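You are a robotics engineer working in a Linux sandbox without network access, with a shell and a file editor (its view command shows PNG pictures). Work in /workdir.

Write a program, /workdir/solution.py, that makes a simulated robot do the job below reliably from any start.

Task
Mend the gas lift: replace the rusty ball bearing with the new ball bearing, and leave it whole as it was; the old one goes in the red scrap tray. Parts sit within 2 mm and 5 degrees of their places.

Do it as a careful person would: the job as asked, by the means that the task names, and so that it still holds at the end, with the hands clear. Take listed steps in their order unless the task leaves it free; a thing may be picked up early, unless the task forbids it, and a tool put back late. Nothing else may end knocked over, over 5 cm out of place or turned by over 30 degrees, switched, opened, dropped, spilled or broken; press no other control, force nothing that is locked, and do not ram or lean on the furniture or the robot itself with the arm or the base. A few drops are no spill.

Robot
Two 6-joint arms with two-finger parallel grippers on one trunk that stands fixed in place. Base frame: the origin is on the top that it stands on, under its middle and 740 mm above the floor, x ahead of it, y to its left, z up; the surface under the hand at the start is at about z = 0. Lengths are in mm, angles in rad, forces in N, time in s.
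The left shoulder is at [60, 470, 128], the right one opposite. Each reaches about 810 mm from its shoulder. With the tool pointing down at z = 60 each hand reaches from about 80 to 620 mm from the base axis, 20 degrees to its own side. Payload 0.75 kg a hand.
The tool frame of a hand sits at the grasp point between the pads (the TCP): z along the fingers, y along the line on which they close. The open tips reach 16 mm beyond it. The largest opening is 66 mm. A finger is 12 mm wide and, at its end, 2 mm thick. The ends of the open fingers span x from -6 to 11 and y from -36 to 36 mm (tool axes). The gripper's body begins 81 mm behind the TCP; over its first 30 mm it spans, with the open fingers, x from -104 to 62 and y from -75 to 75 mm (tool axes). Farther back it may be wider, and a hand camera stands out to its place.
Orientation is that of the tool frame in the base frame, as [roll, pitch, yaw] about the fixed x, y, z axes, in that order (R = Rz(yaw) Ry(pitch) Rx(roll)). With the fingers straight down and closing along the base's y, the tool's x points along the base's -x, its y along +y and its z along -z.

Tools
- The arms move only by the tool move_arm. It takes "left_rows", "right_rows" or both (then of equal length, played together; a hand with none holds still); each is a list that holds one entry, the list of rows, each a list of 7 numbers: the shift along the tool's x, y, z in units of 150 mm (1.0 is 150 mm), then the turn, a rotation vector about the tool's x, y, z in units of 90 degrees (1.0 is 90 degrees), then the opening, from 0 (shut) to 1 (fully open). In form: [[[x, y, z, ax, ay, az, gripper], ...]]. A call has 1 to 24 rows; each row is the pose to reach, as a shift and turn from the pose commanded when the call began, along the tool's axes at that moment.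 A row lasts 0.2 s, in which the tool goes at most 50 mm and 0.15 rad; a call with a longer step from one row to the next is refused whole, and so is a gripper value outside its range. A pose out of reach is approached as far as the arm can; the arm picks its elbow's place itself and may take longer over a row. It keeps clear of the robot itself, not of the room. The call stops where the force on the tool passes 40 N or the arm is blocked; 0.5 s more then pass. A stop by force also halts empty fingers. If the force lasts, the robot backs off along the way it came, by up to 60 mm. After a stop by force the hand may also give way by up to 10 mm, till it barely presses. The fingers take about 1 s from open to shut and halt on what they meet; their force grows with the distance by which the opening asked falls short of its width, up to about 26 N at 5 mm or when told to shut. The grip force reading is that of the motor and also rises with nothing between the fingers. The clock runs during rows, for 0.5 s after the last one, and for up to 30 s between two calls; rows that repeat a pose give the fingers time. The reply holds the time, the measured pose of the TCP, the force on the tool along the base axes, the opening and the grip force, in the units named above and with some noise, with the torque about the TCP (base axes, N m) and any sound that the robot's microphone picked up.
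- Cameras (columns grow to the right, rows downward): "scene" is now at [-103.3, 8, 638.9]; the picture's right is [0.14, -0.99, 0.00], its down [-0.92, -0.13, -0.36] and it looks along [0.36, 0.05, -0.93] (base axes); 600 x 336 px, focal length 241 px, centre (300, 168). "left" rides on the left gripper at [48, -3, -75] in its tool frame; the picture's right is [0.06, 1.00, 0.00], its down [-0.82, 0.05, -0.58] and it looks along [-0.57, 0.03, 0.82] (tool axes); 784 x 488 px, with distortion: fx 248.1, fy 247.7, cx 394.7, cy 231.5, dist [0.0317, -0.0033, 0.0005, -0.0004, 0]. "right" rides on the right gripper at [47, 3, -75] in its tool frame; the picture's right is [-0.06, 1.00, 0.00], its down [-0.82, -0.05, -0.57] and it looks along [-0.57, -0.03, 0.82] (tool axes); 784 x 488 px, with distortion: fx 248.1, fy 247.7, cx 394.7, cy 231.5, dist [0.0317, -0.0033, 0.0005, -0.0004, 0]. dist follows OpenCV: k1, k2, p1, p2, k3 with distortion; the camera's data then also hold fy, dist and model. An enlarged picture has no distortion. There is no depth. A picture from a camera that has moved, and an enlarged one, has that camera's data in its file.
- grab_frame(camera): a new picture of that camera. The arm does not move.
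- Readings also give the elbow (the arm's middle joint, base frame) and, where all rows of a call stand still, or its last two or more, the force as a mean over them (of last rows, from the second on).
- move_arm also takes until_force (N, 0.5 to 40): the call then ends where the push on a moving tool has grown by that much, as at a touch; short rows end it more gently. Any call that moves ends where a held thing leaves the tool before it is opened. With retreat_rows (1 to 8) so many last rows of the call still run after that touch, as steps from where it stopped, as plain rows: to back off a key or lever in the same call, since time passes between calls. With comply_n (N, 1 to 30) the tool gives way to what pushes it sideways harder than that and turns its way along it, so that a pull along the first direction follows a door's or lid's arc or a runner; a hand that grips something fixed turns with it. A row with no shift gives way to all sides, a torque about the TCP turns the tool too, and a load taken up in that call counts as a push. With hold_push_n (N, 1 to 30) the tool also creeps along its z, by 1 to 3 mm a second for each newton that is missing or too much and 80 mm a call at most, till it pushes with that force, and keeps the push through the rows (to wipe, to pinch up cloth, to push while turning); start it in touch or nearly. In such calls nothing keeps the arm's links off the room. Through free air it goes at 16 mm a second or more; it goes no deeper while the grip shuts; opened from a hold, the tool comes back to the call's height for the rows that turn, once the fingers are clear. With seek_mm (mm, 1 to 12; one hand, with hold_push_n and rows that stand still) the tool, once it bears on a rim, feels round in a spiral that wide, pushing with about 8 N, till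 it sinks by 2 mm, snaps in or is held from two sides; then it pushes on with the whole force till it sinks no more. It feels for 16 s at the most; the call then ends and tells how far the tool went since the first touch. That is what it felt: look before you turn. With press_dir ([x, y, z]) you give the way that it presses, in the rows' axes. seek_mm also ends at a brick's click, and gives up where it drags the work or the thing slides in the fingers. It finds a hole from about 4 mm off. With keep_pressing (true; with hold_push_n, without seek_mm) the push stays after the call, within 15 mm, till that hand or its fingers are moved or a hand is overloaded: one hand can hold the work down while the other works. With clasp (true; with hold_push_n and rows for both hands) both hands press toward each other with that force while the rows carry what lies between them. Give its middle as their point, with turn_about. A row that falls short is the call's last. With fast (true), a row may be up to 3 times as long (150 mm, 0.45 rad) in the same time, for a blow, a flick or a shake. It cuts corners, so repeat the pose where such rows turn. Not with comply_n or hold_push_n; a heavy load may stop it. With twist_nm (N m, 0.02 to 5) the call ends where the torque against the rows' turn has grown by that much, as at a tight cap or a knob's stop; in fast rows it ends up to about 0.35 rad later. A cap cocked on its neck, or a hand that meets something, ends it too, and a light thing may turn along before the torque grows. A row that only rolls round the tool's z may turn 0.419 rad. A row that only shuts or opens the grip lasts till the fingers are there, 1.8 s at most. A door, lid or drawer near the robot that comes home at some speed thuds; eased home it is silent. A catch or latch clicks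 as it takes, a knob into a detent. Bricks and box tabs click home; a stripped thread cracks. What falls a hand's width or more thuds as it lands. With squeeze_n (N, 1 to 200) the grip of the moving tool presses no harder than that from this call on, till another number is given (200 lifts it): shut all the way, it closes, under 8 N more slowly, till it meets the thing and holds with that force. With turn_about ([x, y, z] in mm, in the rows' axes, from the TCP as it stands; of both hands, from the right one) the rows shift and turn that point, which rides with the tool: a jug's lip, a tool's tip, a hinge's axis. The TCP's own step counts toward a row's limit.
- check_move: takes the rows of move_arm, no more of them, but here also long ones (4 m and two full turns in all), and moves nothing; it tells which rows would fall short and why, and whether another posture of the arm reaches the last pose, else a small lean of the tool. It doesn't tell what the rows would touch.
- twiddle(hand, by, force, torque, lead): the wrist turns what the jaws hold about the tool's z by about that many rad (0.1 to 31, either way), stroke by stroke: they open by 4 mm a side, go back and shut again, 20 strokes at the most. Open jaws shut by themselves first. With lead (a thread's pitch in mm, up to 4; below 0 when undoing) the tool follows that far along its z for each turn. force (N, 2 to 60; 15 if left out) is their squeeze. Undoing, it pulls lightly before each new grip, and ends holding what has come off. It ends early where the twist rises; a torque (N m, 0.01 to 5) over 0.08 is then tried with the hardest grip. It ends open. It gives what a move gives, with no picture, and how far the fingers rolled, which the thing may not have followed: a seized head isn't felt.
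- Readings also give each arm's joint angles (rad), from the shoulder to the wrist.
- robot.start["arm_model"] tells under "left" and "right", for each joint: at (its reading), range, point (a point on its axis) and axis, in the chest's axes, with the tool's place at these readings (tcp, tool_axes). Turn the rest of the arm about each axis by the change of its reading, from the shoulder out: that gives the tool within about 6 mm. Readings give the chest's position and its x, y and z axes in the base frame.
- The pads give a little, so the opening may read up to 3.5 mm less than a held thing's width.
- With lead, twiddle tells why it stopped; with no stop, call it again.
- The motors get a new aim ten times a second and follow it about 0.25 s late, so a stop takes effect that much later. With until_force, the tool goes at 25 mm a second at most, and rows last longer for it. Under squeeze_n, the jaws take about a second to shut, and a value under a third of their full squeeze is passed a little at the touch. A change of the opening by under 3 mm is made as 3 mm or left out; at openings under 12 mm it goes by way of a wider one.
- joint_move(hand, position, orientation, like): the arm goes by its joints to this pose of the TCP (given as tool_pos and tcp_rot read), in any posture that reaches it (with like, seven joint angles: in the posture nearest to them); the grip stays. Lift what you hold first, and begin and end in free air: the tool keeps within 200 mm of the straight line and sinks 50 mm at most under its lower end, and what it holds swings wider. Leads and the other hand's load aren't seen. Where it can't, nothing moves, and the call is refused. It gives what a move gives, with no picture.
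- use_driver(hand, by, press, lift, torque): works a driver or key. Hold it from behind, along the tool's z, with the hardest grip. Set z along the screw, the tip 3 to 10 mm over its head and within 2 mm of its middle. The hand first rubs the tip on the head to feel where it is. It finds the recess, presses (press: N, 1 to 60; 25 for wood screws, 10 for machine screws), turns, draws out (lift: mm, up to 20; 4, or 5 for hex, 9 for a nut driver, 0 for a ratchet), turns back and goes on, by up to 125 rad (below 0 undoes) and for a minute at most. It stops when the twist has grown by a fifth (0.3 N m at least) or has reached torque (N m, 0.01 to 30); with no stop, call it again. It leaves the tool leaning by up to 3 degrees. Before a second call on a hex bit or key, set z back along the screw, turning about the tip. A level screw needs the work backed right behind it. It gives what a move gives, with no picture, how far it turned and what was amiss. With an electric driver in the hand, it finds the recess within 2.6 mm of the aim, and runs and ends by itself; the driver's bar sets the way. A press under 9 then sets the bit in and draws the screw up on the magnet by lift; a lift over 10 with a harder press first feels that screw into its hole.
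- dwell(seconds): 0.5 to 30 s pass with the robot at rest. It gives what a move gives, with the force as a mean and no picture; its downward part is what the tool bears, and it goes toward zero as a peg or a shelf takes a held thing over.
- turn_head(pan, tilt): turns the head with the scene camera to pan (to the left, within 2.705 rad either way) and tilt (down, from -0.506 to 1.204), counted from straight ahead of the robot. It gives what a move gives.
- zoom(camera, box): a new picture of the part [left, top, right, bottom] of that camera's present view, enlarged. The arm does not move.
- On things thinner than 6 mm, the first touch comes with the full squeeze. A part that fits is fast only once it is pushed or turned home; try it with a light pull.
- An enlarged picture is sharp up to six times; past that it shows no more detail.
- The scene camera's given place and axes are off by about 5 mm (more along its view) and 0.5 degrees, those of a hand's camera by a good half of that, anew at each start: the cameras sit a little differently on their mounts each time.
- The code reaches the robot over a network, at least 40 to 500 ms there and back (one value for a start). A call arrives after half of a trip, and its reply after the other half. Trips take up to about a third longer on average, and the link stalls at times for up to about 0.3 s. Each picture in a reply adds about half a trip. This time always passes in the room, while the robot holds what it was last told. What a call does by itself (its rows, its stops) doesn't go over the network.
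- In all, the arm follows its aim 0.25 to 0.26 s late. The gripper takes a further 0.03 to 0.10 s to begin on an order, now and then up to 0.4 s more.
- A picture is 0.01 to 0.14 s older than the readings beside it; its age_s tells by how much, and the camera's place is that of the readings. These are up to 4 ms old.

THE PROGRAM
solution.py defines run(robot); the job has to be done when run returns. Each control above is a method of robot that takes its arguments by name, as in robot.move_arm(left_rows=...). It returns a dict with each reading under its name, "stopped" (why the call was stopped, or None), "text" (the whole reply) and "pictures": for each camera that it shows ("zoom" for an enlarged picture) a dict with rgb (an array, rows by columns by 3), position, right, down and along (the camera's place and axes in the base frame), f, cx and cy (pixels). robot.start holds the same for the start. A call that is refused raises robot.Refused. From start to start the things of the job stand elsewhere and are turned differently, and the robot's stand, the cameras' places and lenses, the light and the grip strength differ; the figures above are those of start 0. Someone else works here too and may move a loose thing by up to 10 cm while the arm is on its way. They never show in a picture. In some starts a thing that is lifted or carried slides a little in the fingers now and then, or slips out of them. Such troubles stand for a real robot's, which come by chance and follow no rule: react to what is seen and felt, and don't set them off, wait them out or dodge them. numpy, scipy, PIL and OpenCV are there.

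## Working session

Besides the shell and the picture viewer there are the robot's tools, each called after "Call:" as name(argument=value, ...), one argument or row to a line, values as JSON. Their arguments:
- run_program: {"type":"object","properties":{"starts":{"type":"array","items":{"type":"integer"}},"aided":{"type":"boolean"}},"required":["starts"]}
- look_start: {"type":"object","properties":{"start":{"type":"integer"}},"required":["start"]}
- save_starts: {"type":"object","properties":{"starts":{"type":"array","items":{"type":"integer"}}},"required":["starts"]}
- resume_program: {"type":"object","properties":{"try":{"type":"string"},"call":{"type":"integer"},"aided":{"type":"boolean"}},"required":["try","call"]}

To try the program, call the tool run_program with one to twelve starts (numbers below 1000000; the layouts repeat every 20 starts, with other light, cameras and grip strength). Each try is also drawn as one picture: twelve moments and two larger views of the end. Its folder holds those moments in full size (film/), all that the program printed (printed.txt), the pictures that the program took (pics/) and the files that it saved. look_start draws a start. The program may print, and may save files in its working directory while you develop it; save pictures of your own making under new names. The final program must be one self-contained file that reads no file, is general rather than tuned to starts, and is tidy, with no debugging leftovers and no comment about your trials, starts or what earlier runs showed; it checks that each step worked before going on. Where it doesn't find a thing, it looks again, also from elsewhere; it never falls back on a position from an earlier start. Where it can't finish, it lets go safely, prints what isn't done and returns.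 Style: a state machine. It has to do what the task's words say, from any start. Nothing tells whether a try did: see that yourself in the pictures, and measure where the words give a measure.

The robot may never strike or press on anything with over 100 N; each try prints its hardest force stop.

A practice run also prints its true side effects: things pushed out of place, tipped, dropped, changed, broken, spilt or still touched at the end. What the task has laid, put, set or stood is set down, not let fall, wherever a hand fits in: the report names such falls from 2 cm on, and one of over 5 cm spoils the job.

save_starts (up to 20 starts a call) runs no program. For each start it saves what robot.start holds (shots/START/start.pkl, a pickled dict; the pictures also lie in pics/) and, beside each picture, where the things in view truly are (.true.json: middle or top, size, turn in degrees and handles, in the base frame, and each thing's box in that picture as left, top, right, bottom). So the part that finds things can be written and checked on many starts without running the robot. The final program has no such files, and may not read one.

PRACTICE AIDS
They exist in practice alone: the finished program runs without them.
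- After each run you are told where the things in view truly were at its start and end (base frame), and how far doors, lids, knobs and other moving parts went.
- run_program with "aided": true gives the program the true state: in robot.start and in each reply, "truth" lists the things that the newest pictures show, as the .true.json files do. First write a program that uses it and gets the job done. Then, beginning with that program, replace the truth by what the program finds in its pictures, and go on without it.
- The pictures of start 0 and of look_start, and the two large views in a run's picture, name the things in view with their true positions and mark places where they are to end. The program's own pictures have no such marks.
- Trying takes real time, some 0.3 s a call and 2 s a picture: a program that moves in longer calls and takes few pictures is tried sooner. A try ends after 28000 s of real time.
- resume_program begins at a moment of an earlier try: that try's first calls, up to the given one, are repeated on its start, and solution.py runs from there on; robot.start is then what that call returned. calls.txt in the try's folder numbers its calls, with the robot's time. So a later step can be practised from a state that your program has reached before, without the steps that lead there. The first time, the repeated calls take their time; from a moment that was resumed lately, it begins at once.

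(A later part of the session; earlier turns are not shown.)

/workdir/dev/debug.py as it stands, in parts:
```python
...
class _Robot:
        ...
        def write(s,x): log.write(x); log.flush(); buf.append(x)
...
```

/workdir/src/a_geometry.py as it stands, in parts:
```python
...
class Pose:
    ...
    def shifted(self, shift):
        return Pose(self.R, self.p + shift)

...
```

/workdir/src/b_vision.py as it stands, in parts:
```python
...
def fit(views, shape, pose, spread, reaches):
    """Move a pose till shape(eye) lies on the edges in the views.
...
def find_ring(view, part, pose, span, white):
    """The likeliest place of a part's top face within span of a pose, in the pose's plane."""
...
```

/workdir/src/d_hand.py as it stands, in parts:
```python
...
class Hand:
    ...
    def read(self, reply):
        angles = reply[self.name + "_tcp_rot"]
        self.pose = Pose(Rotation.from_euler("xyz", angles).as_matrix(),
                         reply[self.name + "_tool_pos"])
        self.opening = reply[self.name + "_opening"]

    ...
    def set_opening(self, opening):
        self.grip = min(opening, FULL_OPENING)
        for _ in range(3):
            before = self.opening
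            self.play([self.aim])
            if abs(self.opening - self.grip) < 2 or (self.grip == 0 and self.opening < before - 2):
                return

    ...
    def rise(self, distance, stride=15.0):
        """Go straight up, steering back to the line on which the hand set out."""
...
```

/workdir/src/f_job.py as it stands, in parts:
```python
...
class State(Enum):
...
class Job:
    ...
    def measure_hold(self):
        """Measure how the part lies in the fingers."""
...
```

```bash
cd /workdir && cat src/e_head.py src/f_job.py dev/debug.py dev/show.py build.sh
```

```text
# ---------------------------------------------------------------- the head camera

TABLE = Pose(p=(150, 0, 0))   # the middle of the area in front of the robot
HEAD_POSES = [(0.0, 1.15), (-0.45, 1.1), (0.45, 1.1)]


class Head:
    """Finds things on the table, to within about a centimetre."""

    def __init__(self, robot):
        self.robot = robot
        self.view = None
        self.white = None

    def overview(self, attempt=0):
        pan, tilt = HEAD_POSES[attempt % len(HEAD_POSES)]
        self.robot.turn_head(pan=pan, tilt=tilt)
        self.view = View(self.robot.grab_frame(camera="scene")["pictures"]["scene"])
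        log, hidden, _ = self.view.plan(TABLE, 330, 6)
        lit = log[~hidden & (log[..., 1] > np.median(log[..., 1]) - 0.3)]
        self.white = np.median(lit, 0)

    def close_up(self, points):
        box = self.view.box_round(points, self.view.size[1] / 6)
        return View(self.robot.zoom(camera="scene", box=box)["pictures"]["zoom"])

    def find_fixture(self, fixture):
        """Set a fixture's pose from the patch of its colour and size; False if there is none."""
        step = 2.5
        plane = TABLE.shifted(np.mean(fixture.edge_heights) * UP)
        log, hidden, grid = self.view.plan(plane, 480, step)
        red, blue = np.moveaxis(chroma(log - self.white), -1, 0)
        if fixture.tone is GREEN:
            patch = (red < -0.2) & (blue < 0.03)
        elif fixture.tone is WOOD:
            patch = (red > 0.08) & (red < 0.45) & (blue < -0.22)
        else:
            patch = (red > 0.6) & (blue > -0.35)
        patch &= ~hidden & (abs(grid[..., 0]) < 300)
        patch = cv2.morphologyEx(patch.astype(np.uint8), cv2.MORPH_OPEN, np.ones((3, 3)))
        guesses = []
        for contour in cv2.findContours(patch, cv2.RETR_EXTERNAL, cv2.CHAIN_APPROX_SIMPLE)[0]:
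            middle, sides, angle = cv2.minAreaRect(contour)
            angle = np.radians(angle + (90 if sides[0] < sides[1] else 0))
            misfit = norm(np.sort(sides)[::-1] * step / 2 / fixture.half - 1)
            place = TABLE(grid[0, 0] + np.r_[middle, 0] * step)
            guesses.append((misfit, Pose(turn(angle * UP), place)))
        for misfit, pose in sorted(guesses, key=lambda guess: guess[0])[:2]:
            if misfit < 0.35:
                view = self.close_up(pose(fixture.corners(25)))
                pose, share = fit([view], fixture.shape, pose, [1e-4, 1e-4, 0.2, 20, 20, 6],
                                  [20, 12, 6, 3, 2])
                if share > 0.45:
                    fixture.pose = nearest_alike(Pose(pose.R, [*pose.p[:2], 0]), fixture)
                    return True
        return False

    def bare(self, points, radius):
        """Whether the table shows bare round each of these points."""
        log, hidden = self.view.sample(self.view.project(
            points[:, None] + np.vstack([hoop(r * radius, 0) for r in (0.2, 0.6, 1)])))
        log = log - self.white
        plain = (norm(chroma(log)) < 0.15) & (log[..., 1] > -0.6) & (log[..., 1] < 0.3)
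        return (plain & ~hidden).all(1)


def nearest_alike(pose, fixture):
    """Of the turns in which a fixture looks the same, the one nearest to its known one."""
    period = np.pi / 2 if fixture.half[0] == fixture.half[1] else np.pi
    known = fixture.pose.R if fixture.pose else np.eye(3)
    turns = np.round(turn_of(pose.R @ known.T)[2] / period)
    return Pose(turn(-turns * period * UP) @ pose.R, pose.p)


# ---------------------------------------------------------------- the job

HOVER = 45.0   # the gap under the hand, or under what it holds, for the first look


class State(Enum):
    SURVEY = auto()
    NEXT = auto()
    APPROACH = auto()
    GRASP = auto()
    LIFT = auto()
    CARRY = auto()
    SET_DOWN = auto()
    CHECK = auto()
    FINISH = auto()
    END = auto()


class Job:
    def __init__(self, robot):
        self.robot = robot
        self.kit = kit = Kit()
        self.head = Head(robot)
        self.left, self.right = Hand(robot, "left"), Hand(robot, "right")
        self.moves = [(kit.cap, "board"), (kit.brass, "peg"), (kit.column, "table"),
                      (kit.bright, "peg"), (kit.rusty, "board"), (kit.rusty, "tray"),
                      (kit.new, "rod"), (kit.bright, "rod"), (kit.column, "rod"),
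                      (kit.brass, "rod"), (kit.cap, "rod")]
        self.hand = self.right
        self.part = self.target = self.seen = None
        self.tilt = 0.0

    def run(self):
        state = State.SURVEY
        while state is not State.END:
            state = getattr(self, state.name.lower())()

    # ---- states

    def survey(self):
        kit = self.kit
        for hand in (self.left, self.right):
            if not hand.calibrate():
                raise Trouble("no fingertips")
        self.head.overview()
        for fixture in (kit.stand, kit.board, kit.tray):
            if not self.head.find_fixture(fixture):
                raise Trouble("no " + fixture.name)
        kit.new.site = kit.peg_site(*PEGS[0])
        return State.NEXT

    def next(self):
        if not self.moves:
            return State.FINISH
        self.part, goal = self.moves[0]
        hand = self.left if goal == "tray" else self.right
        if hand is not self.hand:
            self.rest(self.hand)
            self.hand = hand
        self.target = self.choose_site(goal)
        self.tilt = max(hand.tilt_for(self.hover_point(site)) for site in (self.part.site, self.target))
        return State.APPROACH

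    def approach(self):
        hand, part, site = self.hand, self.part, self.part.site
        hand.grip = min(2 * part.radius + (8 if part is self.kit.brass else 14), FULL_OPENING)
        self.seen = self.expected(site)
        hand.travel(self.grasp_pose(HOVER), self.kit.obstacles())
        self.sight(site.fixture if site.foot[2] else None, self.seen(part.hull()))
        self.seen = self.find_part(self.expected(site), 12)
        return State.GRASP

    def grasp(self):
        hand, part = self.hand, self.part
        hand.glide(self.grasp_pose(8), tolerance=1.5)
        self.close = hand.mask_self(hand.look(self.seen(part.hull() * 1.4)))
        self.seen = self.find_part(self.seen, 4)
        hand.glide(self.grasp_pose(), tolerance=0.8)
        hold = hand.pose.inverse() * self.seen
        hand.set_opening(0)
        if abs(hand.opening - 2 * part.radius) > 3.5:
            raise Trouble("missed")
        hand.held, hand.hold = part, hold.shifted([0, -hold.p[1], 0])
        return State.LIFT

    def lift(self):
        site = self.part.site
        self.part.site = None
        self.hand.rise(site.tip - site.foot[2] + 12)
        return State.CARRY

    def carry(self):
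        self.hand.travel(self.placing_pose(self.target.tip + HOVER), self.kit.obstacles())
        return State.SET_DOWN

    def set_down(self):
        hand, part, site = self.hand, self.part, self.target
        foot = lambda: hand.hold(-part.height * UP)
        self.measure_hold()
        self.sight(site.fixture if site.foot[2] > TRAY_FLOOR else None,
                   hand.sees(site.fixture)(site.foot + [0, 0, site.tip - site.foot[2]] + hoop(20, 0)))
        threaded = site.tip > site.foot[2]
        hand.glide(self.placing_pose(site.tip + 5), foot(), tolerance=0.6 if threaded else 3)
        if site.tip == ROD_TOP and part is self.kit.column:
            for z in (135, 110, 85, 63):
                hand.glide(self.placing_pose(z), foot(), tolerance=1.0)
        end = self.placing_pose(site.foot[2])
        drop = hand.pose.p[2] - end.p[2]
        if part is self.kit.cap and threaded:
            hand.nudge(-(drop + 20) * UP, pace=5, until_force=28)
        else:
            hand.nudge(-(drop + 6) * UP, pace=5, until_force=6)
        print("short by", hand.pose.p - end.p)
        hand.held = None
        hand.set_opening(2 * part.radius + 12)
        part.site = site
        return State.CHECK

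    def check(self):
        hand, part, site = self.hand, self.part, self.target
        hand.rise(part.depth + 25, stride=25)
        self.seen = self.expected(site)
        self.sight(site.fixture if site.foot[2] > TRAY_FLOOR else None, self.seen(part.hull()))
        self.find_part(self.expected(site), 8)
        self.moves.pop(0)
        return State.NEXT

    def finish(self):
        self.rest(self.hand)
        return State.END

    # ---- places and poses

    def choose_site(self, goal):
        kit = self.kit
        if goal == "rod":
            return kit.rod_site(self.part)
        if goal == "tray":
            return Site(kit.tray, TRAY_FLOOR * UP, TRAY_FLOOR, TRAY_FLOOR)
        if goal == "table":
            points = np.stack(np.meshgrid(np.arange(-40, 300, 10.0), np.arange(-500, 0, 10.0), [0.0]), -1).reshape(-1, 3)
            reach = norm((points - self.right.shoulder)[:, :2])
            good = ((reach > 210) & (reach < 430) & (kit.stand.distance(points) > 60)
                    & (kit.board.distance(points) > 110) & (norm(points) > 140) & self.head.bare(points, 40))
            points = points[good]
            point = points[norm(points - kit.stand.pose.p).argmin()]
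            return Site(kit.stand, kit.stand.pose.inverse()(point) * [1, 1, 0], 0, 0)
        if goal == "peg":
            sites = [kit.peg_site(*peg) for peg in PEGS]
        else:
            spots = [(0, 0)] if self.part is kit.rusty else [(0, 55), (0, -55), (55, 0), (-55, 0)]
            sites = [Site(kit.board, np.array([*spot, BOARD_TOP]), BOARD_TOP, BOARD_TOP) for spot in spots]
        taken = [part.site.foot for part in kit.parts if part.site and part.site.fixture is kit.board]
        sites = [site for site in sites if all(norm((site.foot - foot)[:2]) > 45 for foot in taken)]
        return min(sites, key=lambda site: norm(kit.board.pose(site.foot) - self.hand.shoulder))

    def hover_point(self, site):
        return site.fixture.pose(site.foot) + (self.part.height + HOVER + TIP_Z) * UP

    def expected(self, site):
        """The pose of the part on a site, in the hand's frame."""
        return self.hand.sees(site.fixture) * Pose(p=site.foot + self.part.height * UP)

    def grasp_pose(self, gap=None):
        """The tool's pose for taking the part, or with its fingertips a gap above it."""
        part, site, seen = self.part, self.part.site, self.seen
        R = swing(UP, seen.axis) @ self.hand.facing(seen.p, self.tilt)
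        room = site.foot[2] + part.height - site.floor - 0.8 - 5 * np.sin(self.tilt)
        depth = min(part.depth, room)
        pose = Pose(R, seen(-depth / 2 * UP) - R @ [PAD_X, 0, TIP_Z - depth / 2])
        return pose if gap is None else pose.shifted((depth + gap) * UP)

    def placing_pose(self, height):
        """The tool's pose that holds the part upright over its target, its foot at a height."""
        hand, site = self.hand, self.target
        goal = self.expected(site)
        R = swing(UP, goal.axis) @ hand.facing(goal.p, self.tilt)
        R = swing(R @ hand.hold.axis, goal.axis) @ R
        tip = hand.sees(site.fixture)([*site.foot[:2], site.tip])
        return Pose(R, tip + (height - site.tip) * UP - R @ hand.hold(-self.part.height * UP))

    def rest(self, hand):
        point = np.array([hand.shoulder[0] + 240, hand.shoulder[1], 310])
        hand.grip = FULL_OPENING
        hand.travel(Pose(hand.facing(point), point), self.kit.obstacles())

    # ---- looking

    def sight(self, fixture, detail):
        """Take a close picture of some points, and measure where the fixture lies."""
        hand, kit = self.hand, self.kit
        middle = detail.mean(0)
        self.close = hand.mask_self(hand.look(middle + (detail - middle) * 1.8))
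        if fixture is None:
            return
        pose = hand.sees(fixture)
        wide = hand.mask_self(hand.look(pose(fixture.corners(25))))
        known = len(hand.errors) > 1
        spread = [0.01, 0.01, 0.05, 10, 10, 4] if known else [0.08] * 3 + [20] * 3
        pose, share = fit([wide], fixture.shape, pose, spread, [30, 20, 10, 4, 2])
        if fixture is kit.stand:
            pose, share = fit([wide, self.close], kit.stand_shape, pose, [0.005] * 3 + [2] * 3, [2, 1.2, 0.8])
        if share < 0.5:
            raise Trouble(f"the {fixture.name} is not where it was")
        hand.errors[None] = hand.errors[fixture] = pose * fixture.pose.inverse()

    def find_part(self, pose, span):
        pose, score = find_ring(self.close, self.part, pose, span, self.hand.white)
        pose, share = fit([self.close], self.part.shape, pose, [1e-4] * 3 + [1, 1, 0.1], [1.2, 0.8])
        return pose

    def measure_hold(self):
        """Measure how the part lies in the fingers."""
        hand, part = self.hand, self.part
        view = hand.look((hand.pose * hand.hold)(part.hull() * 1.4))
        view.pose = hand.pose.inverse() * view.pose
        pose, score = max((find_ring(view, part, hand.hold.shifted([0, 0, slide]), 5, hand.white)
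                           for slide in (0, -2, 2, 4, 6)), key=lambda found: found[1])
        hand.hold, share = fit([view], part.shape, pose, [0.03, 0.05, 1e-4, 2, 2, 2], [1.5, 1, 0.6])


def run(robot):
    Job(robot).run()


# ================= development logging =================
import pickle as _pk, time as _tm, traceback as _tb
np.set_printoptions(precision=2,suppress=True,linewidth=200)
_L=[]; _V=[]; _ctx={'job':None,'truth':None}
def _pp(P): return (P.R,P.p) if P is not None else None
_vinit=View.__init__
def _vi(self,picture,pose=None):
    _vinit(self,picture,pose); self.n=len(_V)
    j=_ctx['job']; h=j.hand if j else None
    _V.append(dict(jpg=cv2.imencode('.png',picture['rgb'])[1],f=picture['f'],cx=picture['cx'],cy=picture['cy'],pose=_pp(self.pose),truth=_ctx['truth'],
        tool=_pp(h.pose) if h else None,opening=h.opening if h else None,held=h.held.name if h and h.held else None,hold=_pp(h.hold) if h else None,
        white=h.white if h else None,hwhite=j.head.white if j else None,hand=h.name if h else None,cam=_ctx.get('cam'),state=_ctx.get('state'),part=j.part.name if j and j.part else None,
        stack=[p.name for p in j.kit.stack()] if j else None))
View.__init__=_vi
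_fit=fit
def fit(views,shape,pose,spread,reaches):
    out,share=_fit(views,shape,pose,spread,reaches)
    name=getattr(getattr(shape,'__self__',None),'name',shape.__name__)
    ov=[]
    for v in views:
        E=shape(out.inverse()(v.pose.p)); m=measure(v,E,out,reaches[-1]); ov.append((v.n,v.project(out(E[:,:3])),m['visible'],m['trust'],m['shift'],_pp(v.pose)))
    _L.append(dict(kind='fit',name=name,ov=ov,pose0=_pp(pose),pose=_pp(out),share=share,state=_ctx.get('state')))
    print('   fit#%d'%(len(_L)-1),name,[v.n for v in views],'share %.2f'%share,'moved',out.p-pose.p,np.degrees(turn_of(out.R@pose.R.T)),'at',out.p)
    return out,share
_ring=find_ring
def find_ring(view,part,pose,span,*a):
    out=_ring(view,part,pose,span,*a)
    print('   ring',part.name,view.n,'score %.2f'%out[1],'moved',out[0].p-pose.p)
    return out
class _Robot:
    def __init__(s,r): s.r=r; s.start=r.start; s.Refused=r.Refused; s.n=0
    def __getattr__(s,k):
        def call(**kw):
            _ctx['cam']=kw.get('camera'); s.n+=1
            rep=getattr(s.r,k)(**kw)
            if 'truth' in rep and rep['pictures']: _ctx['truth']=rep['truth']
            if k=='move_arm':
                n='left' if 'left_rows' in kw else 'right'; rows=kw[n+'_rows'][0]; snd=[l for l in rep['text'].split('\n') if 'sound' in l.lower() or 'heard' in l.lower()]
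                print('  %d mv'%s.n,n[0],len(rows),np.array(rows[-1][:3])*150,{a:b for a,b in kw.items() if 'rows' not in a} or '','->',rep[n+'_tool_pos'],'F',rep[n+'_force'],'o',rep[n+'_opening'],rep['stopped'] or '',*snd)
            return rep
        return call
def _wrap(name):
    f=getattr(Job,name)
    def g(self):
        _ctx['job']=self; _ctx['state']=name
        print('==',name,self.part.name if self.part else '', 'call',self.robot.n)
        out=f(self)
        if _ctx['truth'] and self.part and name in('approach','set_down','check','search'):
            key=self.part.name.split()[0]
            for t in _ctx['truth']:
                if key in t['name']: print('   TRUTH',t['name'],t['centre'],t['tilt'],t['foot_top_z'])
        return out
    setattr(Job,name,g)
for _s in State:
    if hasattr(Job,_s.name.lower()): _wrap(_s.name.lower())
_run=run
def run(robot):
    t=_tm.time()
    import sys,io
    out=sys.stdout; log=open('log.txt','w')
    class Tee:
        def write(s,x): log.write(x); log.flush(); buf.append(x)
        def flush(s): pass
    buf=[]; sys.stdout=Tee()
    try: _run(_Robot(robot))
    except Exception: print(_tb.format_exc())
    finally:
        sys.stdout=out
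        _pk.dump((_L,_V),open('log.pkl','wb'))
        print('\n'.join([l[:200] for l in ''.join(buf).split('\n') if l and not l.startswith(('  ','=='))][-12:]),'real %.0f s'%(_tm.time()-t))
import sys,pickle,cv2,numpy as np
from PIL import Image
def load(run): return pickle.load(open(f'/workdir/runs/{run}/log.pkl','rb'))
def img(V,n): return cv2.imdecode(V[n]['jpg'],1)
def overlay(L,V,k):
    out=[]
    for n,uv,vis,tr,sh,_ in L[k]['ov']:
        im=img(V,n).copy()
        for p,v,t,s in zip(uv,vis,tr,sh):
            if v: cv2.circle(im,tuple(np.round(p).astype(int)),1,(255,0,0) if t==0 else (0,255,255) if abs(s)<2 else (255,0,255),-1)
        cv2.putText(im,f"f{k} v{n} {L[k]['state']} {L[k]['name']} {L[k]['share']:.2f}",(4,20),0,.7,(255,255,0),2); out.append(im)
    return out
def sheet(ims,cols=3,w=1800):
    ims=[cv2.resize(i,(784,488)) for i in ims]
    while len(ims)%cols: ims.append(ims[0]*0)
    W=np.vstack([np.hstack(ims[k:k+cols]) for k in range(0,len(ims),cols)])
    w=min(w,W.shape[1])
    Image.fromarray(W).resize((w,int(w*W.shape[0]/W.shape[1])),Image.LANCZOS).save('/workdir/m.png')
if __name__=='__main__':
    ims=[]
    for a in sys.argv[2:]:
        if '_start' in a: L,V=load(a)
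        elif a[0]=='v':
            im=img(V,int(a[1:])).copy(); cv2.putText(im,a,(4,20),0,.7,(255,255,0),2); ims.append(im)
        else: ims+=overlay(L,V,int(a))
    sheet(ims,int(sys.argv[1]))
#!/bin/bash
cd /workdir; cat src/*.py > solution.py
[ "$1" = clean ] || cat dev/debug.py >> solution.py
python3 -c "import ast;ast.parse(open('solution.py').read())"
```

```bash
cd /workdir && cat runs/008_start5/log.txt | cut -c1-210; ls runs/008_start5 runs/008_start5/film | head -50
```

```text
== survey  call 0
   fit#0 <lambda> [2] share 0.83 moved [-3.09 -0.37  2.67] [ 0.  0. -0.] at [297.01 471.11 326.26]
   fit#1 <lambda> [3] share 1.00 moved [-0.   -0.37 -1.47] [ 0. -0. -0.] at [ 268.07 -403.59  314.78]
   fit#2 stand [5] share 0.71 moved [  2.22  -4.27 -12.15] [ 0.   -0.   -1.09] at [ 168.47 -211.77  -12.15]
   fit#3 board [6] share 0.75 moved [-4.97 -0.33  4.39] [ 0.   -0.    0.32] at [195.03 -14.08   4.39]
   fit#4 scrap tray [7] share 1.00 moved [-0.96 -2.02 -1.95] [0.   0.   0.03] at [111.32 241.83  -1.95]
== next  call 7
== approach retaining cap call 7
  8 mv r 20 [ 96.77 195.06  91.17]  -> [170.4, -212.8, 222.9] F [-1.3, -3.4, -2.1] o 36.0 
   fit#5 stand [9] share 0.95 moved [-16.46  -2.75  -0.7 ] [ 0.32  1.82 -4.31] at [ 152.01 -214.52   -0.7 ]
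   fit#6 stand_shape [9, 8] share 0.97 moved [0.08 0.01 0.21] [ 0.2  -0.01 -0.01] at [ 152.1  -214.52   -0.5 ]
   ring retaining cap 8 score 0.65 moved [ 0.73  0.28 -0.02]
   fit#7 retaining cap [8] share 0.78 moved [-0.69 -0.37  0.05] [ 0.  0. -0.] at [ 157.29 -216.3   164.44]
   TRUTH retaining cap [162.0, -215.0, 156.0] 0 [147.0, 165.0]
== grasp retaining cap call 10
  11 mv r 2 [ 4.9  10.4  22.82]  -> [160.9, -208.3, 203.3] F [1.5, 3.4, 2.6] o 36.0 
  12 mv r 1 [ 5.82  0.1  10.03]  -> [156.8, -213.8, 191.4] F [0.6, 4.0, 0.9] o 36.0 
  13 mv r 1 [-0.83 -1.49  1.37]  -> [157.4, -213.9, 190.8] F [0.4, 1.4, -0.2] o 36.0 
  14 mv r 1 [-0.71 -0.92  1.89]  -> [159.1, -213.8, 190.7] F [-0.3, 0.7, 1.5] o 36.0 
  15 mv r 1 [-0.01  0.63  1.89]  -> [159.5, -214.1, 188.7] F [1.0, 0.3, 2.3] o 36.0 
   ring retaining cap 10 score 0.61 moved [ 1.92 -1.94 -0.08]
   fit#8 retaining cap [10] share 0.66 moved [-0.61  0.49  0.05] [ 0. -0. -0.] at [ 158.6  -217.75  164.41]
  17 mv r 1 [ 0.18 -1.32 14.31]  -> [159.3, -214.7, 176.0] F [0.1, -0.4, 1.8] o 36.0 
  18 mv r 1 [ 0.06 -0.81  5.95]  -> [159.2, -214.5, 168.8] F [-0.7, 0.0, 3.3] o 36.0 
  19 mv r 1 [ 0.24 -0.76  1.26]  -> [160.1, -215.0, 168.2] F [-1.2, 1.1, 1.9] o 36.0 
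  20 mv r 1 [0.1  0.25 1.41]  -> [160.3, -215.5, 166.2] F [-0.8, 0.2, 2.6] o 36.0 
  21 mv r 1 [0. 0. 0.]  -> [160.5, -215.5, 166.0] F [-0.8, -0.6, 2.9] o 21.2 
== lift retaining cap call 21
  22 mv r 2 [  0.07   0.7  -14.98]  -> [160.0, -215.9, 174.2] F [-0.2, 1.4, -2.8] o 21.2  heard: pop
  23 mv r 2 [ -0.32   0.48 -15.  ]  -> [159.5, -217.3, 188.0] F [-0.4, -0.6, -3.1] o 21.2 
== carry retaining cap call 23
  24 mv r 9 [-144.3    16.51  118.96]  -> [195.8, -72.8, 81.4] F [-0.7, 0.4, 1.6] o 20.8 
== set_down retaining cap call 24
   ring retaining cap 11 score 0.49 moved [-1.44  0.05 -0.  ]
   ring retaining cap 11 score 0.58 moved [1.54 0.29 0.  ]
   ring retaining cap 11 score 0.63 moved [-2.55  0.   -0.01]
   ring retaining cap 11 score 0.69 moved [-3.32 -0.14 -0.01]
   ring retaining cap 11 score 0.69 moved [-4.42 -0.19 -0.01]
   fit#9 retaining cap [11] share 0.61 moved [ 0.77  0.81 -2.93] [2.64 6.25 0.09] at [-0.94  0.62  4.88]
   fit#10 board [13] share 0.93 moved [ 5.92 -8.21  0.07] [-0.26 -0.02 -0.72] at [199.39 -27.6    0.29]
  28 mv r 2 [ 9.39 -4.55 26.73]  -> [193.3, -83.5, 44.5] F [1.1, 6.6, -1.1] o 20.8 
  29 mv r 1 [-0.42 -3.06  1.74]  -> [196.4, -83.8, 41.9] F [2.2, 5.1, -1.9] o 20.8 
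  30 mv r 1 [ 0.47 -0.06  0.82]  -> [196.6, -84.7, 40.3] F [2.2, 6.4, -0.8] o 20.8 
  31 mv r 3 [ 1.41 -1.   11.39] {'until_force': 6} -> [197.1, -83.0, 37.3] F [-1.4, 1.2, 2.8] o 20.8 
short by [0.86 1.28 2.52]
  32 mv r 1 [0. 0. 0.]  -> [196.7, -83.4, 35.9] F [-0.4, -0.6, 1.9] o 33.8 
   TRUTH retaining cap [196.0, -72.0, 71.0] 1 [61.0, 80.0]
== check retaining cap call 32
  33 mv r 3 [ -3.05   2.17 -24.72]  -> [194.2, -88.7, 48.1] F [-0.2, 0.1, -3.8] o 33.8 
  34 mv r 3 [ -7.11   1.73 -24.26]  -> [196.0, -84.1, 74.1] F [-0.9, 0.1, -2.9] o 33.8 
   fit#11 board [15] share 1.00 moved [ 0.92 -0.44  0.12] [ 0.04  0.21 -0.08] at [200.31 -28.04   0.41]
   ring retaining cap 14 score 0.60 moved [-3.08  0.96  0.11]
   fit#12 retaining cap [14] share 0.84 moved [ 0.33 -0.52  0.02] [ 0. -0. -0.] at [193.99 -82.6   30.3 ]
   TRUTH retaining cap [196.0, -79.0, 21.0] 0 [12.0, 30.0]
== next retaining cap call 36
== approach brass washer call 36
  37 mv r 9 [ 121.42    2.47 -138.64]  -> [158.1, -211.9, 203.2] F [2.3, 4.3, 1.6] o 41.8 
   fit#13 stand [17] share 0.88 moved [ 0.45 -1.58 -0.11] [-0.23  0.03 -0.13] at [ 152.54 -216.1    -0.61]
   fit#14 stand_shape [17, 16] share 0.98 moved [ 0.02 -0.01  0.04] [ 0.19 -0.03  0.  ] at [ 152.57 -216.11   -0.57]
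   ring brass washer 16 score 0.74 moved [0. 0. 0.]
   fit#15 brass washer [16] share 0.49 moved [ 0.02 -0.07  0.03] [ 0. -0. -0.] at [ 157.16 -217.59  145.38]
   TRUTH brass end washer [162.0, -215.0, 143.0] 0 [141.0, 146.0]
== grasp brass washer call 39
  40 mv r 2 [ 2.2  -2.26 22.51]  -> [158.8, -215.6, 182.9] F [0.4, 2.4, 2.1] o 41.8 
  41 mv r 1 [-0.59  0.07  9.2 ]  -> [159.6, -215.2, 176.3] F [-0.4, 0.3, 1.9] o 41.8 
  42 mv r 1 [0.09 0.82 4.94]  -> [158.3, -214.7, 171.3] F [-1.2, 1.2, 1.9] o 41.8 
  43 mv r 1 [ 0.08 -0.42  1.63]  -> [159.7, -214.8, 169.3] F [1.6, 0.1, 1.5] o 41.8 
   ring brass washer 18 score 0.74 moved [ 1.74 -0.17 -0.06]
   fit#16 brass washer [18] share 0.36 moved [-0.16  0.09  0.02] [ 0.  0. -0.] at [ 158.74 -217.67  145.35]
  45 mv r 1 [-0.33 -0.71  8.3 ]  -> [159.9, -215.2, 161.6] F [1.0, 0.4, 3.0] o 41.8 
  46 mv r 1 [-0.32 -0.33  3.28]  -> [159.9, -214.5, 158.1] F [0.1, 0.5, 1.1] o 41.8 
  47 mv r 1 [ 0.34 -0.49  1.  ]  -> [159.7, -215.0, 156.6] F [-0.1, 1.7, 6.1] o 41.9 
  48 mv r 1 [0. 0. 0.]  -> [160.5, -214.9, 156.7] F [-0.6, 0.8, 6.5] o 33.0 
== lift brass washer call 48
  49 mv r 2 [  0.03   0.65 -14.99]  -> [160.2, -215.7, 164.9] F [1.5, 1.4, -4.0] o 33.0 
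  50 mv r 2 [ -0.57   0.66 -14.99]  -> [159.1, -217.5, 178.1] F [-0.6, 0.1, -3.9] o 33.0 
  51 mv r 1 [ -2.11   0.27 -11.59]  -> [160.2, -215.8, 189.1] F [0.3, 0.0, -2.9] o 33.0 
== carry brass washer call 51
  52 mv r 9 [-125.92   58.51  109.6 ]  -> [152.1, -71.0, 91.3] F [0.4, 0.3, 2.4] o 33.0 
== set_down brass washer call 52
   ring brass washer 19 score 0.79 moved [-0.34  0.09 -0.  ]
   ring brass washer 19 score 0.79 moved [0.77 0.15 0.  ]
   ring brass washer 19 score 0.66 moved [-1.11 -0.05 -0.  ]
   ring brass washer 19 score 0.46 moved [-1.87 -0.2  -0.  ]
   ring brass washer 19 score 0.43 moved [-1.78  0.14 -0.  ]
   fit#17 brass washer [19] share 0.65 moved [-1.4  -0.24  2.46] [-0.15 -1.35  0.  ] at [ 2.16 -0.09 11.72]
   fit#18 board [21] share 1.00 moved [-1.78 -3.82 -2.03] [-0.32 -0.14  0.13] at [198.53 -31.85  -1.62]
  56 mv r 2 [ 4.98  3.39 26.76]  -> [148.5, -74.9, 64.4] F [0.4, 1.6, 1.2] o 33.0 
  57 mv r 1 [0.59 1.47 9.65]  -> [146.2, -75.8, 54.9] F [0.1, 1.2, 1.4] o 33.0 
  58 mv r 1 [-0.65 -0.32  3.37]  -> [145.2, -77.4, 48.3] F [-0.6, -3.3, -0.8] o 33.0 
  59 mv r 1 [ -1.94  -0.16 -15.46]  -> [144.5, -77.7, 54.0] F [-0.4, 0.0, -3.4] o 33.0 
  60 mv r 1 [-2.99 -1.53  1.58]  -> [146.1, -73.0, 55.3] F [1.1, 5.2, -1.7] o 33.0 
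  61 mv r 1 [ 2.1  -0.95  2.22]  -> [145.9, -73.6, 53.9] F [1.2, 6.2, -1.0] o 33.0 
  62 mv r 1 [ 1.48 -1.    1.66]  -> [145.9, -75.3, 52.6] F [1.3, 6.2, -1.7] o 33.0 
  63 mv r 1 [-0.2  -0.64  1.87]  -> [147.2, -74.4, 52.3] F [0.2, 4.4, 0.4] o 33.0 
  64 mv r 1 [1.   0.46 1.08]  -> [146.7, -76.1, 50.7] F [-0.3, 6.4, -0.9] o 33.0 
  65 mv r 1 [-0.8   0.36  1.03]  -> [146.7, -76.2, 50.7] F [2.3, 2.9, -1.7] o 33.0 
  66 mv r 1 [-0.89  0.38  1.03]  -> [146.9, -75.8, 50.7] F [-0.1, 2.7, 0.1] o 33.0 
  67 mv r 1 [-0.44  0.48  1.03]  -> [146.5, -76.8, 50.5] F [-1.9, -1.7, -0.7] o 33.0 
  68 mv r 1 [-1.53  0.3   0.81]  -> [146.6, -75.6, 50.6] F [-1.3, -5.6, -0.5] o 33.0 
  69 mv r 1 [-0.34  0.13  0.92]  -> [146.6, -75.4, 50.7] F [-1.6, -5.9, -0.6] o 33.0 
  70 mv r 1 [-0.14  0.08  1.02]  -> [146.9, -75.0, 48.6] F [-2.4, -4.4, 0.0] o 33.0 
  71 mv r 1 [  0.52   0.96 -15.05]  -> [146.2, -76.8, 54.6] F [0.0, 0.7, -3.0] o 33.0 
  72 mv r 1 [-1.7  -0.04  1.94]  -> [146.4, -74.1, 55.0] F [0.6, 0.2, -2.8] o 33.0 
  73 mv r 1 [ 1.07 -0.43  2.11]  -> [148.3, -71.9, 54.7] F [2.1, 6.6, -1.4] o 33.0 
  74 mv r 1 [3.69 1.02 2.04]  -> [146.5, -75.3, 52.6] F [1.0, 6.7, -2.3] o 33.0 
  75 mv r 1 [-0.04 -0.06  1.9 ]  -> [146.2, -75.5, 51.8] F [1.0, 5.1, -0.9] o 33.0 
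  76 mv r 1 [-0.29 -0.29  1.36]  -> [146.6, -74.7, 52.0] F [1.3, 3.9, -0.3] o 33.0 
  77 mv r 1 [ 0.59 -0.04  0.93]  -> [145.5, -75.6, 51.9] F [-0.7, 2.7, -0.4] o 33.0 
  78 mv r 1 [-0.54 -0.94  0.84]  -> [145.4, -75.7, 51.9] F [-0.1, 1.4, -0.3] o 33.0 
  79 mv r 1 [-0.67 -1.02  0.83]  -> [145.2, -76.4, 51.9] F [-0.7, -2.8, 0.4] o 33.0 
  80 mv r 4 [-0.33 -0.89 19.19] {'until_force': 6} -> [146.3, -73.9, 43.2] F [-0.3, -1.2, -0.6] o 33.0 stopped in row 4 (right hand): the force on the tool changed by as much as was asked; the commanded pose no
short by [-0.2   1.34  4.52]
  81 mv r 1 [0. 0. 0.]  -> [145.8, -74.3, 43.3] F [0.1, 1.5, -0.8] o 46.0 
   TRUTH brass end washer [152.0, -70.0, 78.0] 0 [75.0, 80.0]
== check brass washer call 81
  82 mv r 3 [  0.42   1.16 -24.97]  -> [146.0, -78.7, 61.7] F [0.6, 0.0, -2.7] o 46.0 
  83 mv r 2 [ -2.65   1.7  -19.59]  -> [146.5, -73.8, 81.0] F [0.6, 0.4, -3.2] o 46.0 
   fit#19 board [23] share 1.00 moved [ 0.74 -0.75  0.34] [-0.08 -0.13 -0.06] at [199.28 -32.6   -1.29]
   ring brass washer 22 score 0.58 moved [-1.95  1.92  0.06]
   fit#20 brass washer [22] share 0.29 moved [-0.17  0.21  0.01] [ 0. -0. -0.] at [144.03 -76.16  27.39]
   TRUTH brass end washer [147.0, -73.0, 27.0] 23 [16.0, 39.0]
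== next brass washer call 85
== approach column call 85
  86 mv r 9 [ 138.87  -38.19 -111.07]  -> [158.0, -212.9, 201.6] F [0.8, 4.0, 0.7] o 62.0 
   fit#21 stand [25] share 0.88 moved [ 0.25 -0.12 -0.18] [-0.23  0.    0.02] at [ 152.81 -216.24   -0.75]
   fit#22 stand_shape [25, 24] share 0.97 moved [ 0.01  0.01 -0.14] [ 0.16 -0.04 -0.  ] at [ 152.83 -216.23   -0.89]
   ring column 24 score 0.60 moved [-0.76 -0.63  0.02]
   fit#23 column [24] share 0.39 moved [ 0.71  0.55 -0.02] [-0.  0.  0.] at [ 157.09 -217.51  139.84]
   TRUTH lift column [162.0, -215.0, 88.0] 0 [35.0, 141.0]
== grasp column call 88
  89 mv r 2 [ 1.21 -1.28 24.91]  -> [158.8, -215.3, 177.4] F [0.5, 2.8, 1.7] o 62.0 
  90 mv r 1 [-0.27  0.7   9.24]  -> [158.7, -215.5, 169.1] F [0.7, 1.4, 2.2] o 62.0 
  91 mv r 1 [-0.52  0.89  3.86]  -> [158.6, -214.9, 166.5] F [1.3, 1.0, 1.9] o 62.0 
  92 mv r 1 [-0.01  0.65  2.15]  -> [157.6, -214.4, 164.1] F [1.3, 0.8, 2.5] o 62.0 
   ring column 26 score 0.62 moved [ 0.6  -1.11 -0.03]
   fit#24 column [26] share 0.47 moved [ 0.79  0.94 -0.05] [-0.  0.  0.] at [ 158.48 -217.68  139.76]
  94 mv r 2 [-0.92 -2.93 21.38]  -> [158.0, -213.5, 143.1] F [-0.9, 0.5, 2.6] o 62.0 
  95 mv r 1 [ 0.69 -2.05  7.68]  -> [159.3, -215.0, 135.6] F [-1.0, 0.2, 2.9] o 62.0 
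  96 mv r 1 [-0.21 -0.07  2.89]  -> [159.7, -214.6, 132.3] F [-0.2, -0.1, 2.6] o 62.0 
  97 mv r 1 [0.33 0.23 1.16]  -> [159.2, -214.4, 129.9] F [0.4, 2.4, 2.0] o 62.0 
  98 mv r 1 [  0.36   0.46 -15.25]  -> [157.9, -219.4, 137.6] F [-0.3, -0.4, -3.0] o 62.0 
  99 mv r 1 [-4.79  0.26  2.59]  -> [159.7, -215.4, 138.2] F [-1.3, -1.7, -0.9] o 62.0 
  100 mv r 1 [-0.33  0.39  4.61]  -> [161.3, -212.3, 137.2] F [1.1, -0.1, 2.0] o 62.0 
  101 mv r 1 [3.11 0.81 2.41]  -> [160.4, -213.2, 135.6] F [1.1, -0.6, 1.3] o 62.0 
  102 mv r 1 [1.91 0.34 1.78]  -> [159.1, -214.8, 133.0] F [1.9, 1.3, 1.8] o 62.0 
  103 mv r 1 [-0.07 -0.25  1.19]  -> [158.6, -216.2, 131.8] F [0.1, -1.9, 0.1] o 62.0 
  104 mv r 1 [-1.56 -0.18  0.63]  -> [159.0, -214.3, 130.7] F [1.8, 1.0, 1.6] o 62.0 
  105 mv r 1 [0. 0. 0.]  -> [160.2, -214.6, 130.4] F [0.9, -1.4, 1.0] o 49.7 
== lift column call 105
  106 mv r 2 [  0.02   0.64 -14.99]  -> [160.3, -215.3, 137.8] F [3.5, 3.4, -7.2] o 49.7 
  107 mv r 2 [ -0.41   0.89 -14.98]  -> [159.7, -216.1, 152.6] F [1.8, 0.4, -7.1] o 49.7 
  108 mv r 2 [ -1.19   0.71 -14.98]  -> [158.2, -215.5, 170.3] F [-0.2, -0.5, -2.3] o 17.8 stopped in row 2 (right hand): the held thing left the tool; the commanded pose is now the measured one
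Traceback (most recent call last):
  File "solution.py", line 979, in run
    try: _run(_Robot(robot))
         ~~~~^^^^^^^^^^^^^^^
  File "solution.py", line 912, in run
    Job(robot).run()
    ~~~~~~~~~~~~~~^^
  File "solution.py", line 725, in run
    state = getattr(self, state.name.lower())()
  File "solution.py", line 961, in g
    out=f(self)
  File "solution.py", line 778, in lift
    self.hand.rise(site.tip - site.foot[2] + 12)
    ~~~~~~~~~~~~~~^^^^^^^^^^^^^^^^^^^^^^^^^^^^^^
  File "solution.py", line 611, in rise
    if not self.nudge(miss * [0.7, 0.7, 1], 0.5 * turn_of(goal.R @ self.pose.R.T), pace=12):
           ~~~~~~~~~~^^^^^^^^^^^^^^^^^^^^^^^^^^^^^^^^^^^^^^^^^^^^^^^^^^^^^^^^^^^^^^^^^^^^^^
  File "solution.py", line 563, in nudge
    return self.play([Pose(R, self.aim(point) + shift - R @ point)], **options)
           ~~~~~~~~~^^^^^^^^^^^^^^^^^^^^^^^^^^^^^^^^^^^^^^^^^^^^^^^^^^^^^^^^^^^
  File "solution.py", line 547, in play
    raise Dropped(f"the {self.held.name} slipped out of the fingers")
<run_path>.Dropped: the column slipped out of the fingers

runs/008_start5:
calls.txt
film
film.png
log.pkl
log.txt
pics
printed.txt
solution.py

runs/008_start5/film:
00_0s.png
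01_8s.png
02_13s.png
03_25s.png
04_32s.png
05_45s.png
06_50s.png
07_62s.png
08_67s.png
09_79s.png
10_84s.png
11_92s.png
```

```bash
cd /workdir && python3 - <<'E'
import re
p='src/f_job.py'; s=open(p).read()
s=s.replace('(kit.brass, "peg")','(kit.brass, "board")').replace('(kit.bright, "peg")','(kit.bright, "board")')
s=s.replace('''            state = getattr(self, state.name.lower())()
''','''            try:
                state = getattr(self, state.name.lower())()
            except Dropped as trouble:
                print("DROP", trouble, state, self.hand.pose.p)
                self.hand.held = None
                self.hand.aim = self.hand.pose
                if state is not State.LIFT:
                    raise
                self.part.site = self.source
                self.hand.set_opening(66)
                self.hand.rise(50, 30)
                state = State.APPROACH
''')
s=s.replace('''        site = self.part.site
        self.part.site = None
''','''        site = self.source = self.part.site
        self.part.site = None
        self.measure_hold()
''')
s=s.replace('''        hand.hold, share = fit([view], part.shape, pose, [0.03, 0.05, 1e-4, 2, 2, 2], [1.5, 1, 0.6])''','''        print("   hold was", hand.hold.p)
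        pose, share = fit([view], part.shape, hand.hold, [0.03, 0.05, 1e-4, 2, 0.3, 1], [2.5, 1.5, 1, 0.6])
        if hand.held.site is None and self.aimed: hand.hold = pose''').replace('''        pose, score = max((find_ring(view, part, hand.hold.shifted([0, 0, slide]), 5, hand.white)
                           for slide in (0, -2, 2, 4, 6)), key=lambda found: found[1])
''','').replace(' and self.aimed','')
s=s.replace('''            spots = [(0, 0)] if self.part is kit.rusty else [(0, 55), (0, -55), (55, 0), (-55, 0)]''','''            spots = [(0, 0)] if self.part is kit.rusty else [(0, 55), (0, -55), (55, 0), (-55, 0)]''')
open(p,'w').write(s)
E
./build.sh; python3 dev/show.py 3 008_start5 9 17 20 16 24 v22
```

```text
(no output)
```

View /workdir/m.png

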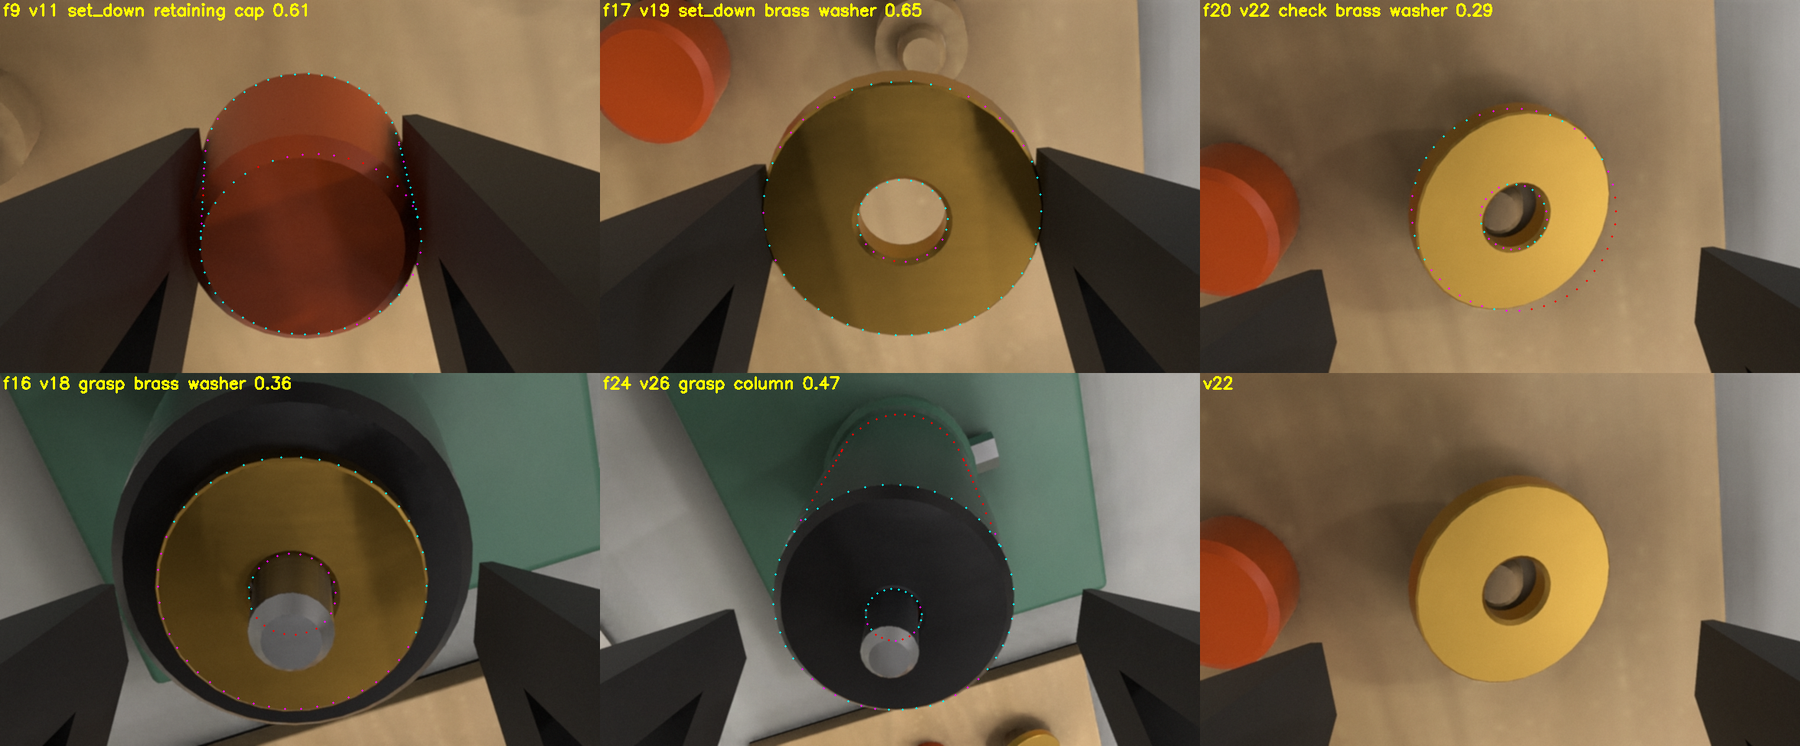

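Call:
run_program(
  starts=[5,0,1],
  aided=true,
)

```text
start 5: the program ran to its end; ended at 116 s after 134 calls; force stops 0; side effects: none; picture: runs/009_start5/film.png
truly, at the start (base frame, mm): gas lift stand middle [162.0, -215.0, 79.0], turned -91.0 degrees; new ball bearing middle [148.0, 26.0, 27.0], turned -90.0 degrees; lift column middle [162.0, -215.0, 88.0], turned -91.0 degrees; brass end washer middle [162.0, -215.0, 143.0], turned -91.0 degrees; retaining cap middle [162.0, -215.0, 156.0], turned -91.0 degrees; scrap tray top [109.0, 229.0, 4.0], turned -63.0 degrees; red scrap tray middle [109.0, 229.0, 18.0], turned -63.0 degrees
truly, at the end (base frame, mm): gas lift stand middle [162.0, -215.0, 79.0], turned -91.0 degrees; rod bumper middle [162.0, -215.0, 107.0], turned -91.0 degrees; dark race washer middle [162.0, -215.0, 120.0], turned -91.0 degrees; new ball bearing middle [148.0, 26.0, 27.0], turned -90.0 degrees; bright race washer middle [162.0, -215.0, 134.0], turned -91.0 degrees; lift column middle [19.0, -196.0, 53.0], turned -60.0 degrees; brass end washer middle [141.0, -25.0, 15.0], turned -70.0 degrees; retaining cap middle [196.0, -77.0, 21.0], turned -88.0 degrees; rusty ball bearing middle [162.0, -215.0, 127.0], turned -91.0 degrees; scrap tray top [109.0, 229.0, 4.0], turned -63.0 degrees; bearing board middle [198.0, -24.0, 14.0], turned -90.0 degrees; gas lift leaflet middle [414.0, -45.0, 133.0], turned -90.0 degrees; red scrap tray middle [109.0, 229.0, 18.0], turned -63.0 degrees
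short by [0.09 2.69 2.62]
short by [ 0.28  0.07 -1.4 ]
short by [ 0.32  1.27 -4.62]
Traceback (most recent call last):
<run_path>.Trouble: the right hand does not settle real 126 s

start 0: the program ran to its end; ended at 27 s after 31 calls; force stops 0; side effects: lift cap is still touched; picture: runs/009_start0/film.png
truly, at the start (base frame, mm): gas lift stand middle [18.0, -153.0, 79.0], turned -79.0 degrees; new ball bearing middle [98.0, 134.0, 27.0], turned -90.0 degrees; lift column middle [18.0, -153.0, 88.0], turned -79.0 degrees; brass end washer middle [18.0, -153.0, 143.0], turned -79.0 degrees; retaining cap middle [18.0, -153.0, 156.0], turned -79.0 degrees; scrap tray top [127.0, 281.0, 4.0], turned -87.0 degrees; red scrap tray middle [127.0, 281.0, 18.0], turned -87.0 degrees
truly, at the end (base frame, mm): gas lift stand middle [18.0, -153.0, 79.0], turned -79.0 degrees; new ball bearing middle [98.0, 134.0, 27.0], turned -90.0 degrees; lift column middle [18.0, -153.0, 88.0], turned -79.0 degrees; brass end washer middle [18.0, -153.0, 143.0], turned -79.0 degrees; retaining cap middle [18.0, -153.0, 156.0], turned -79.0 degrees; scrap tray top [127.0, 281.0, 4.0], turned -87.0 degrees; bearing board middle [149.0, 84.0, 14.0], turned -90.0 degrees; gas lift leaflet middle [363.0, 35.0, 133.0], turned -88.0 degrees; red scrap tray middle [127.0, 281.0, 18.0], turned -87.0 degrees
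Traceback (most recent call last):
<run_path>.Trouble: missed real 20 s

start 1: the program ran to its end; ended at 202 s after 182 calls; force stops 0; side effects: none; picture: runs/009_start1/film.png
truly, at the start (base frame, mm): gas lift stand middle [204.0, -151.0, 79.0], turned -124.0 degrees; new ball bearing middle [204.0, 125.0, 27.0], turned -89.0 degrees; lift column middle [204.0, -151.0, 88.0], turned -124.0 degrees; brass end washer middle [204.0, -151.0, 143.0], turned -124.0 degrees; retaining cap middle [204.0, -151.0, 156.0], turned -124.0 degrees; scrap tray top [236.0, 268.0, 4.0], turned -87.0 degrees; gas lift leaflet middle [473.0, 53.0, 133.0], turned -94.0 degrees; red scrap tray middle [236.0, 268.0, 18.0], turned -87.0 degrees; bearing board middle [255.0, 76.0, 14.0], turned -89.0 degrees
truly, at the end (base frame, mm): gas lift stand middle [204.0, -152.0, 79.0], turned -124.0 degrees; rod bumper middle [203.0, -151.0, 107.0], turned -126.0 degrees; dark race washer middle [203.0, -151.0, 121.0], turned -126.0 degrees; new ball bearing middle [204.0, 125.0, 27.0], turned -89.0 degrees; bright race washer middle [310.0, 81.0, 24.0], turned -125.0 degrees; lift column middle [125.0, -255.0, 53.0], turned -117.0 degrees; brass end washer middle [196.0, 78.0, 15.0], turned -115.0 degrees; retaining cap middle [252.0, 22.0, 21.0], turned -122.0 degrees; rusty ball bearing middle [309.0, 77.0, 17.0], turned -127.0 degrees; scrap tray top [236.0, 268.0, 4.0], turned -87.0 degrees; bearing board middle [255.0, 76.0, 14.0], turned -89.0 degrees; gas lift leaflet middle [473.0, 53.0, 133.0], turned -94.0 degrees; red scrap tray middle [236.0, 268.0, 18.0], turned -87.0 degrees
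short by [ 0.09 -0.14  0.52]
short by [-0.71  1.94  1.3 ]
short by [-0.4   0.59  0.37]
short by [ 0.25 -2.58 11.08]
Traceback (most recent call last):
<run_path>.Trouble: the right arm fell short real 218 s
```

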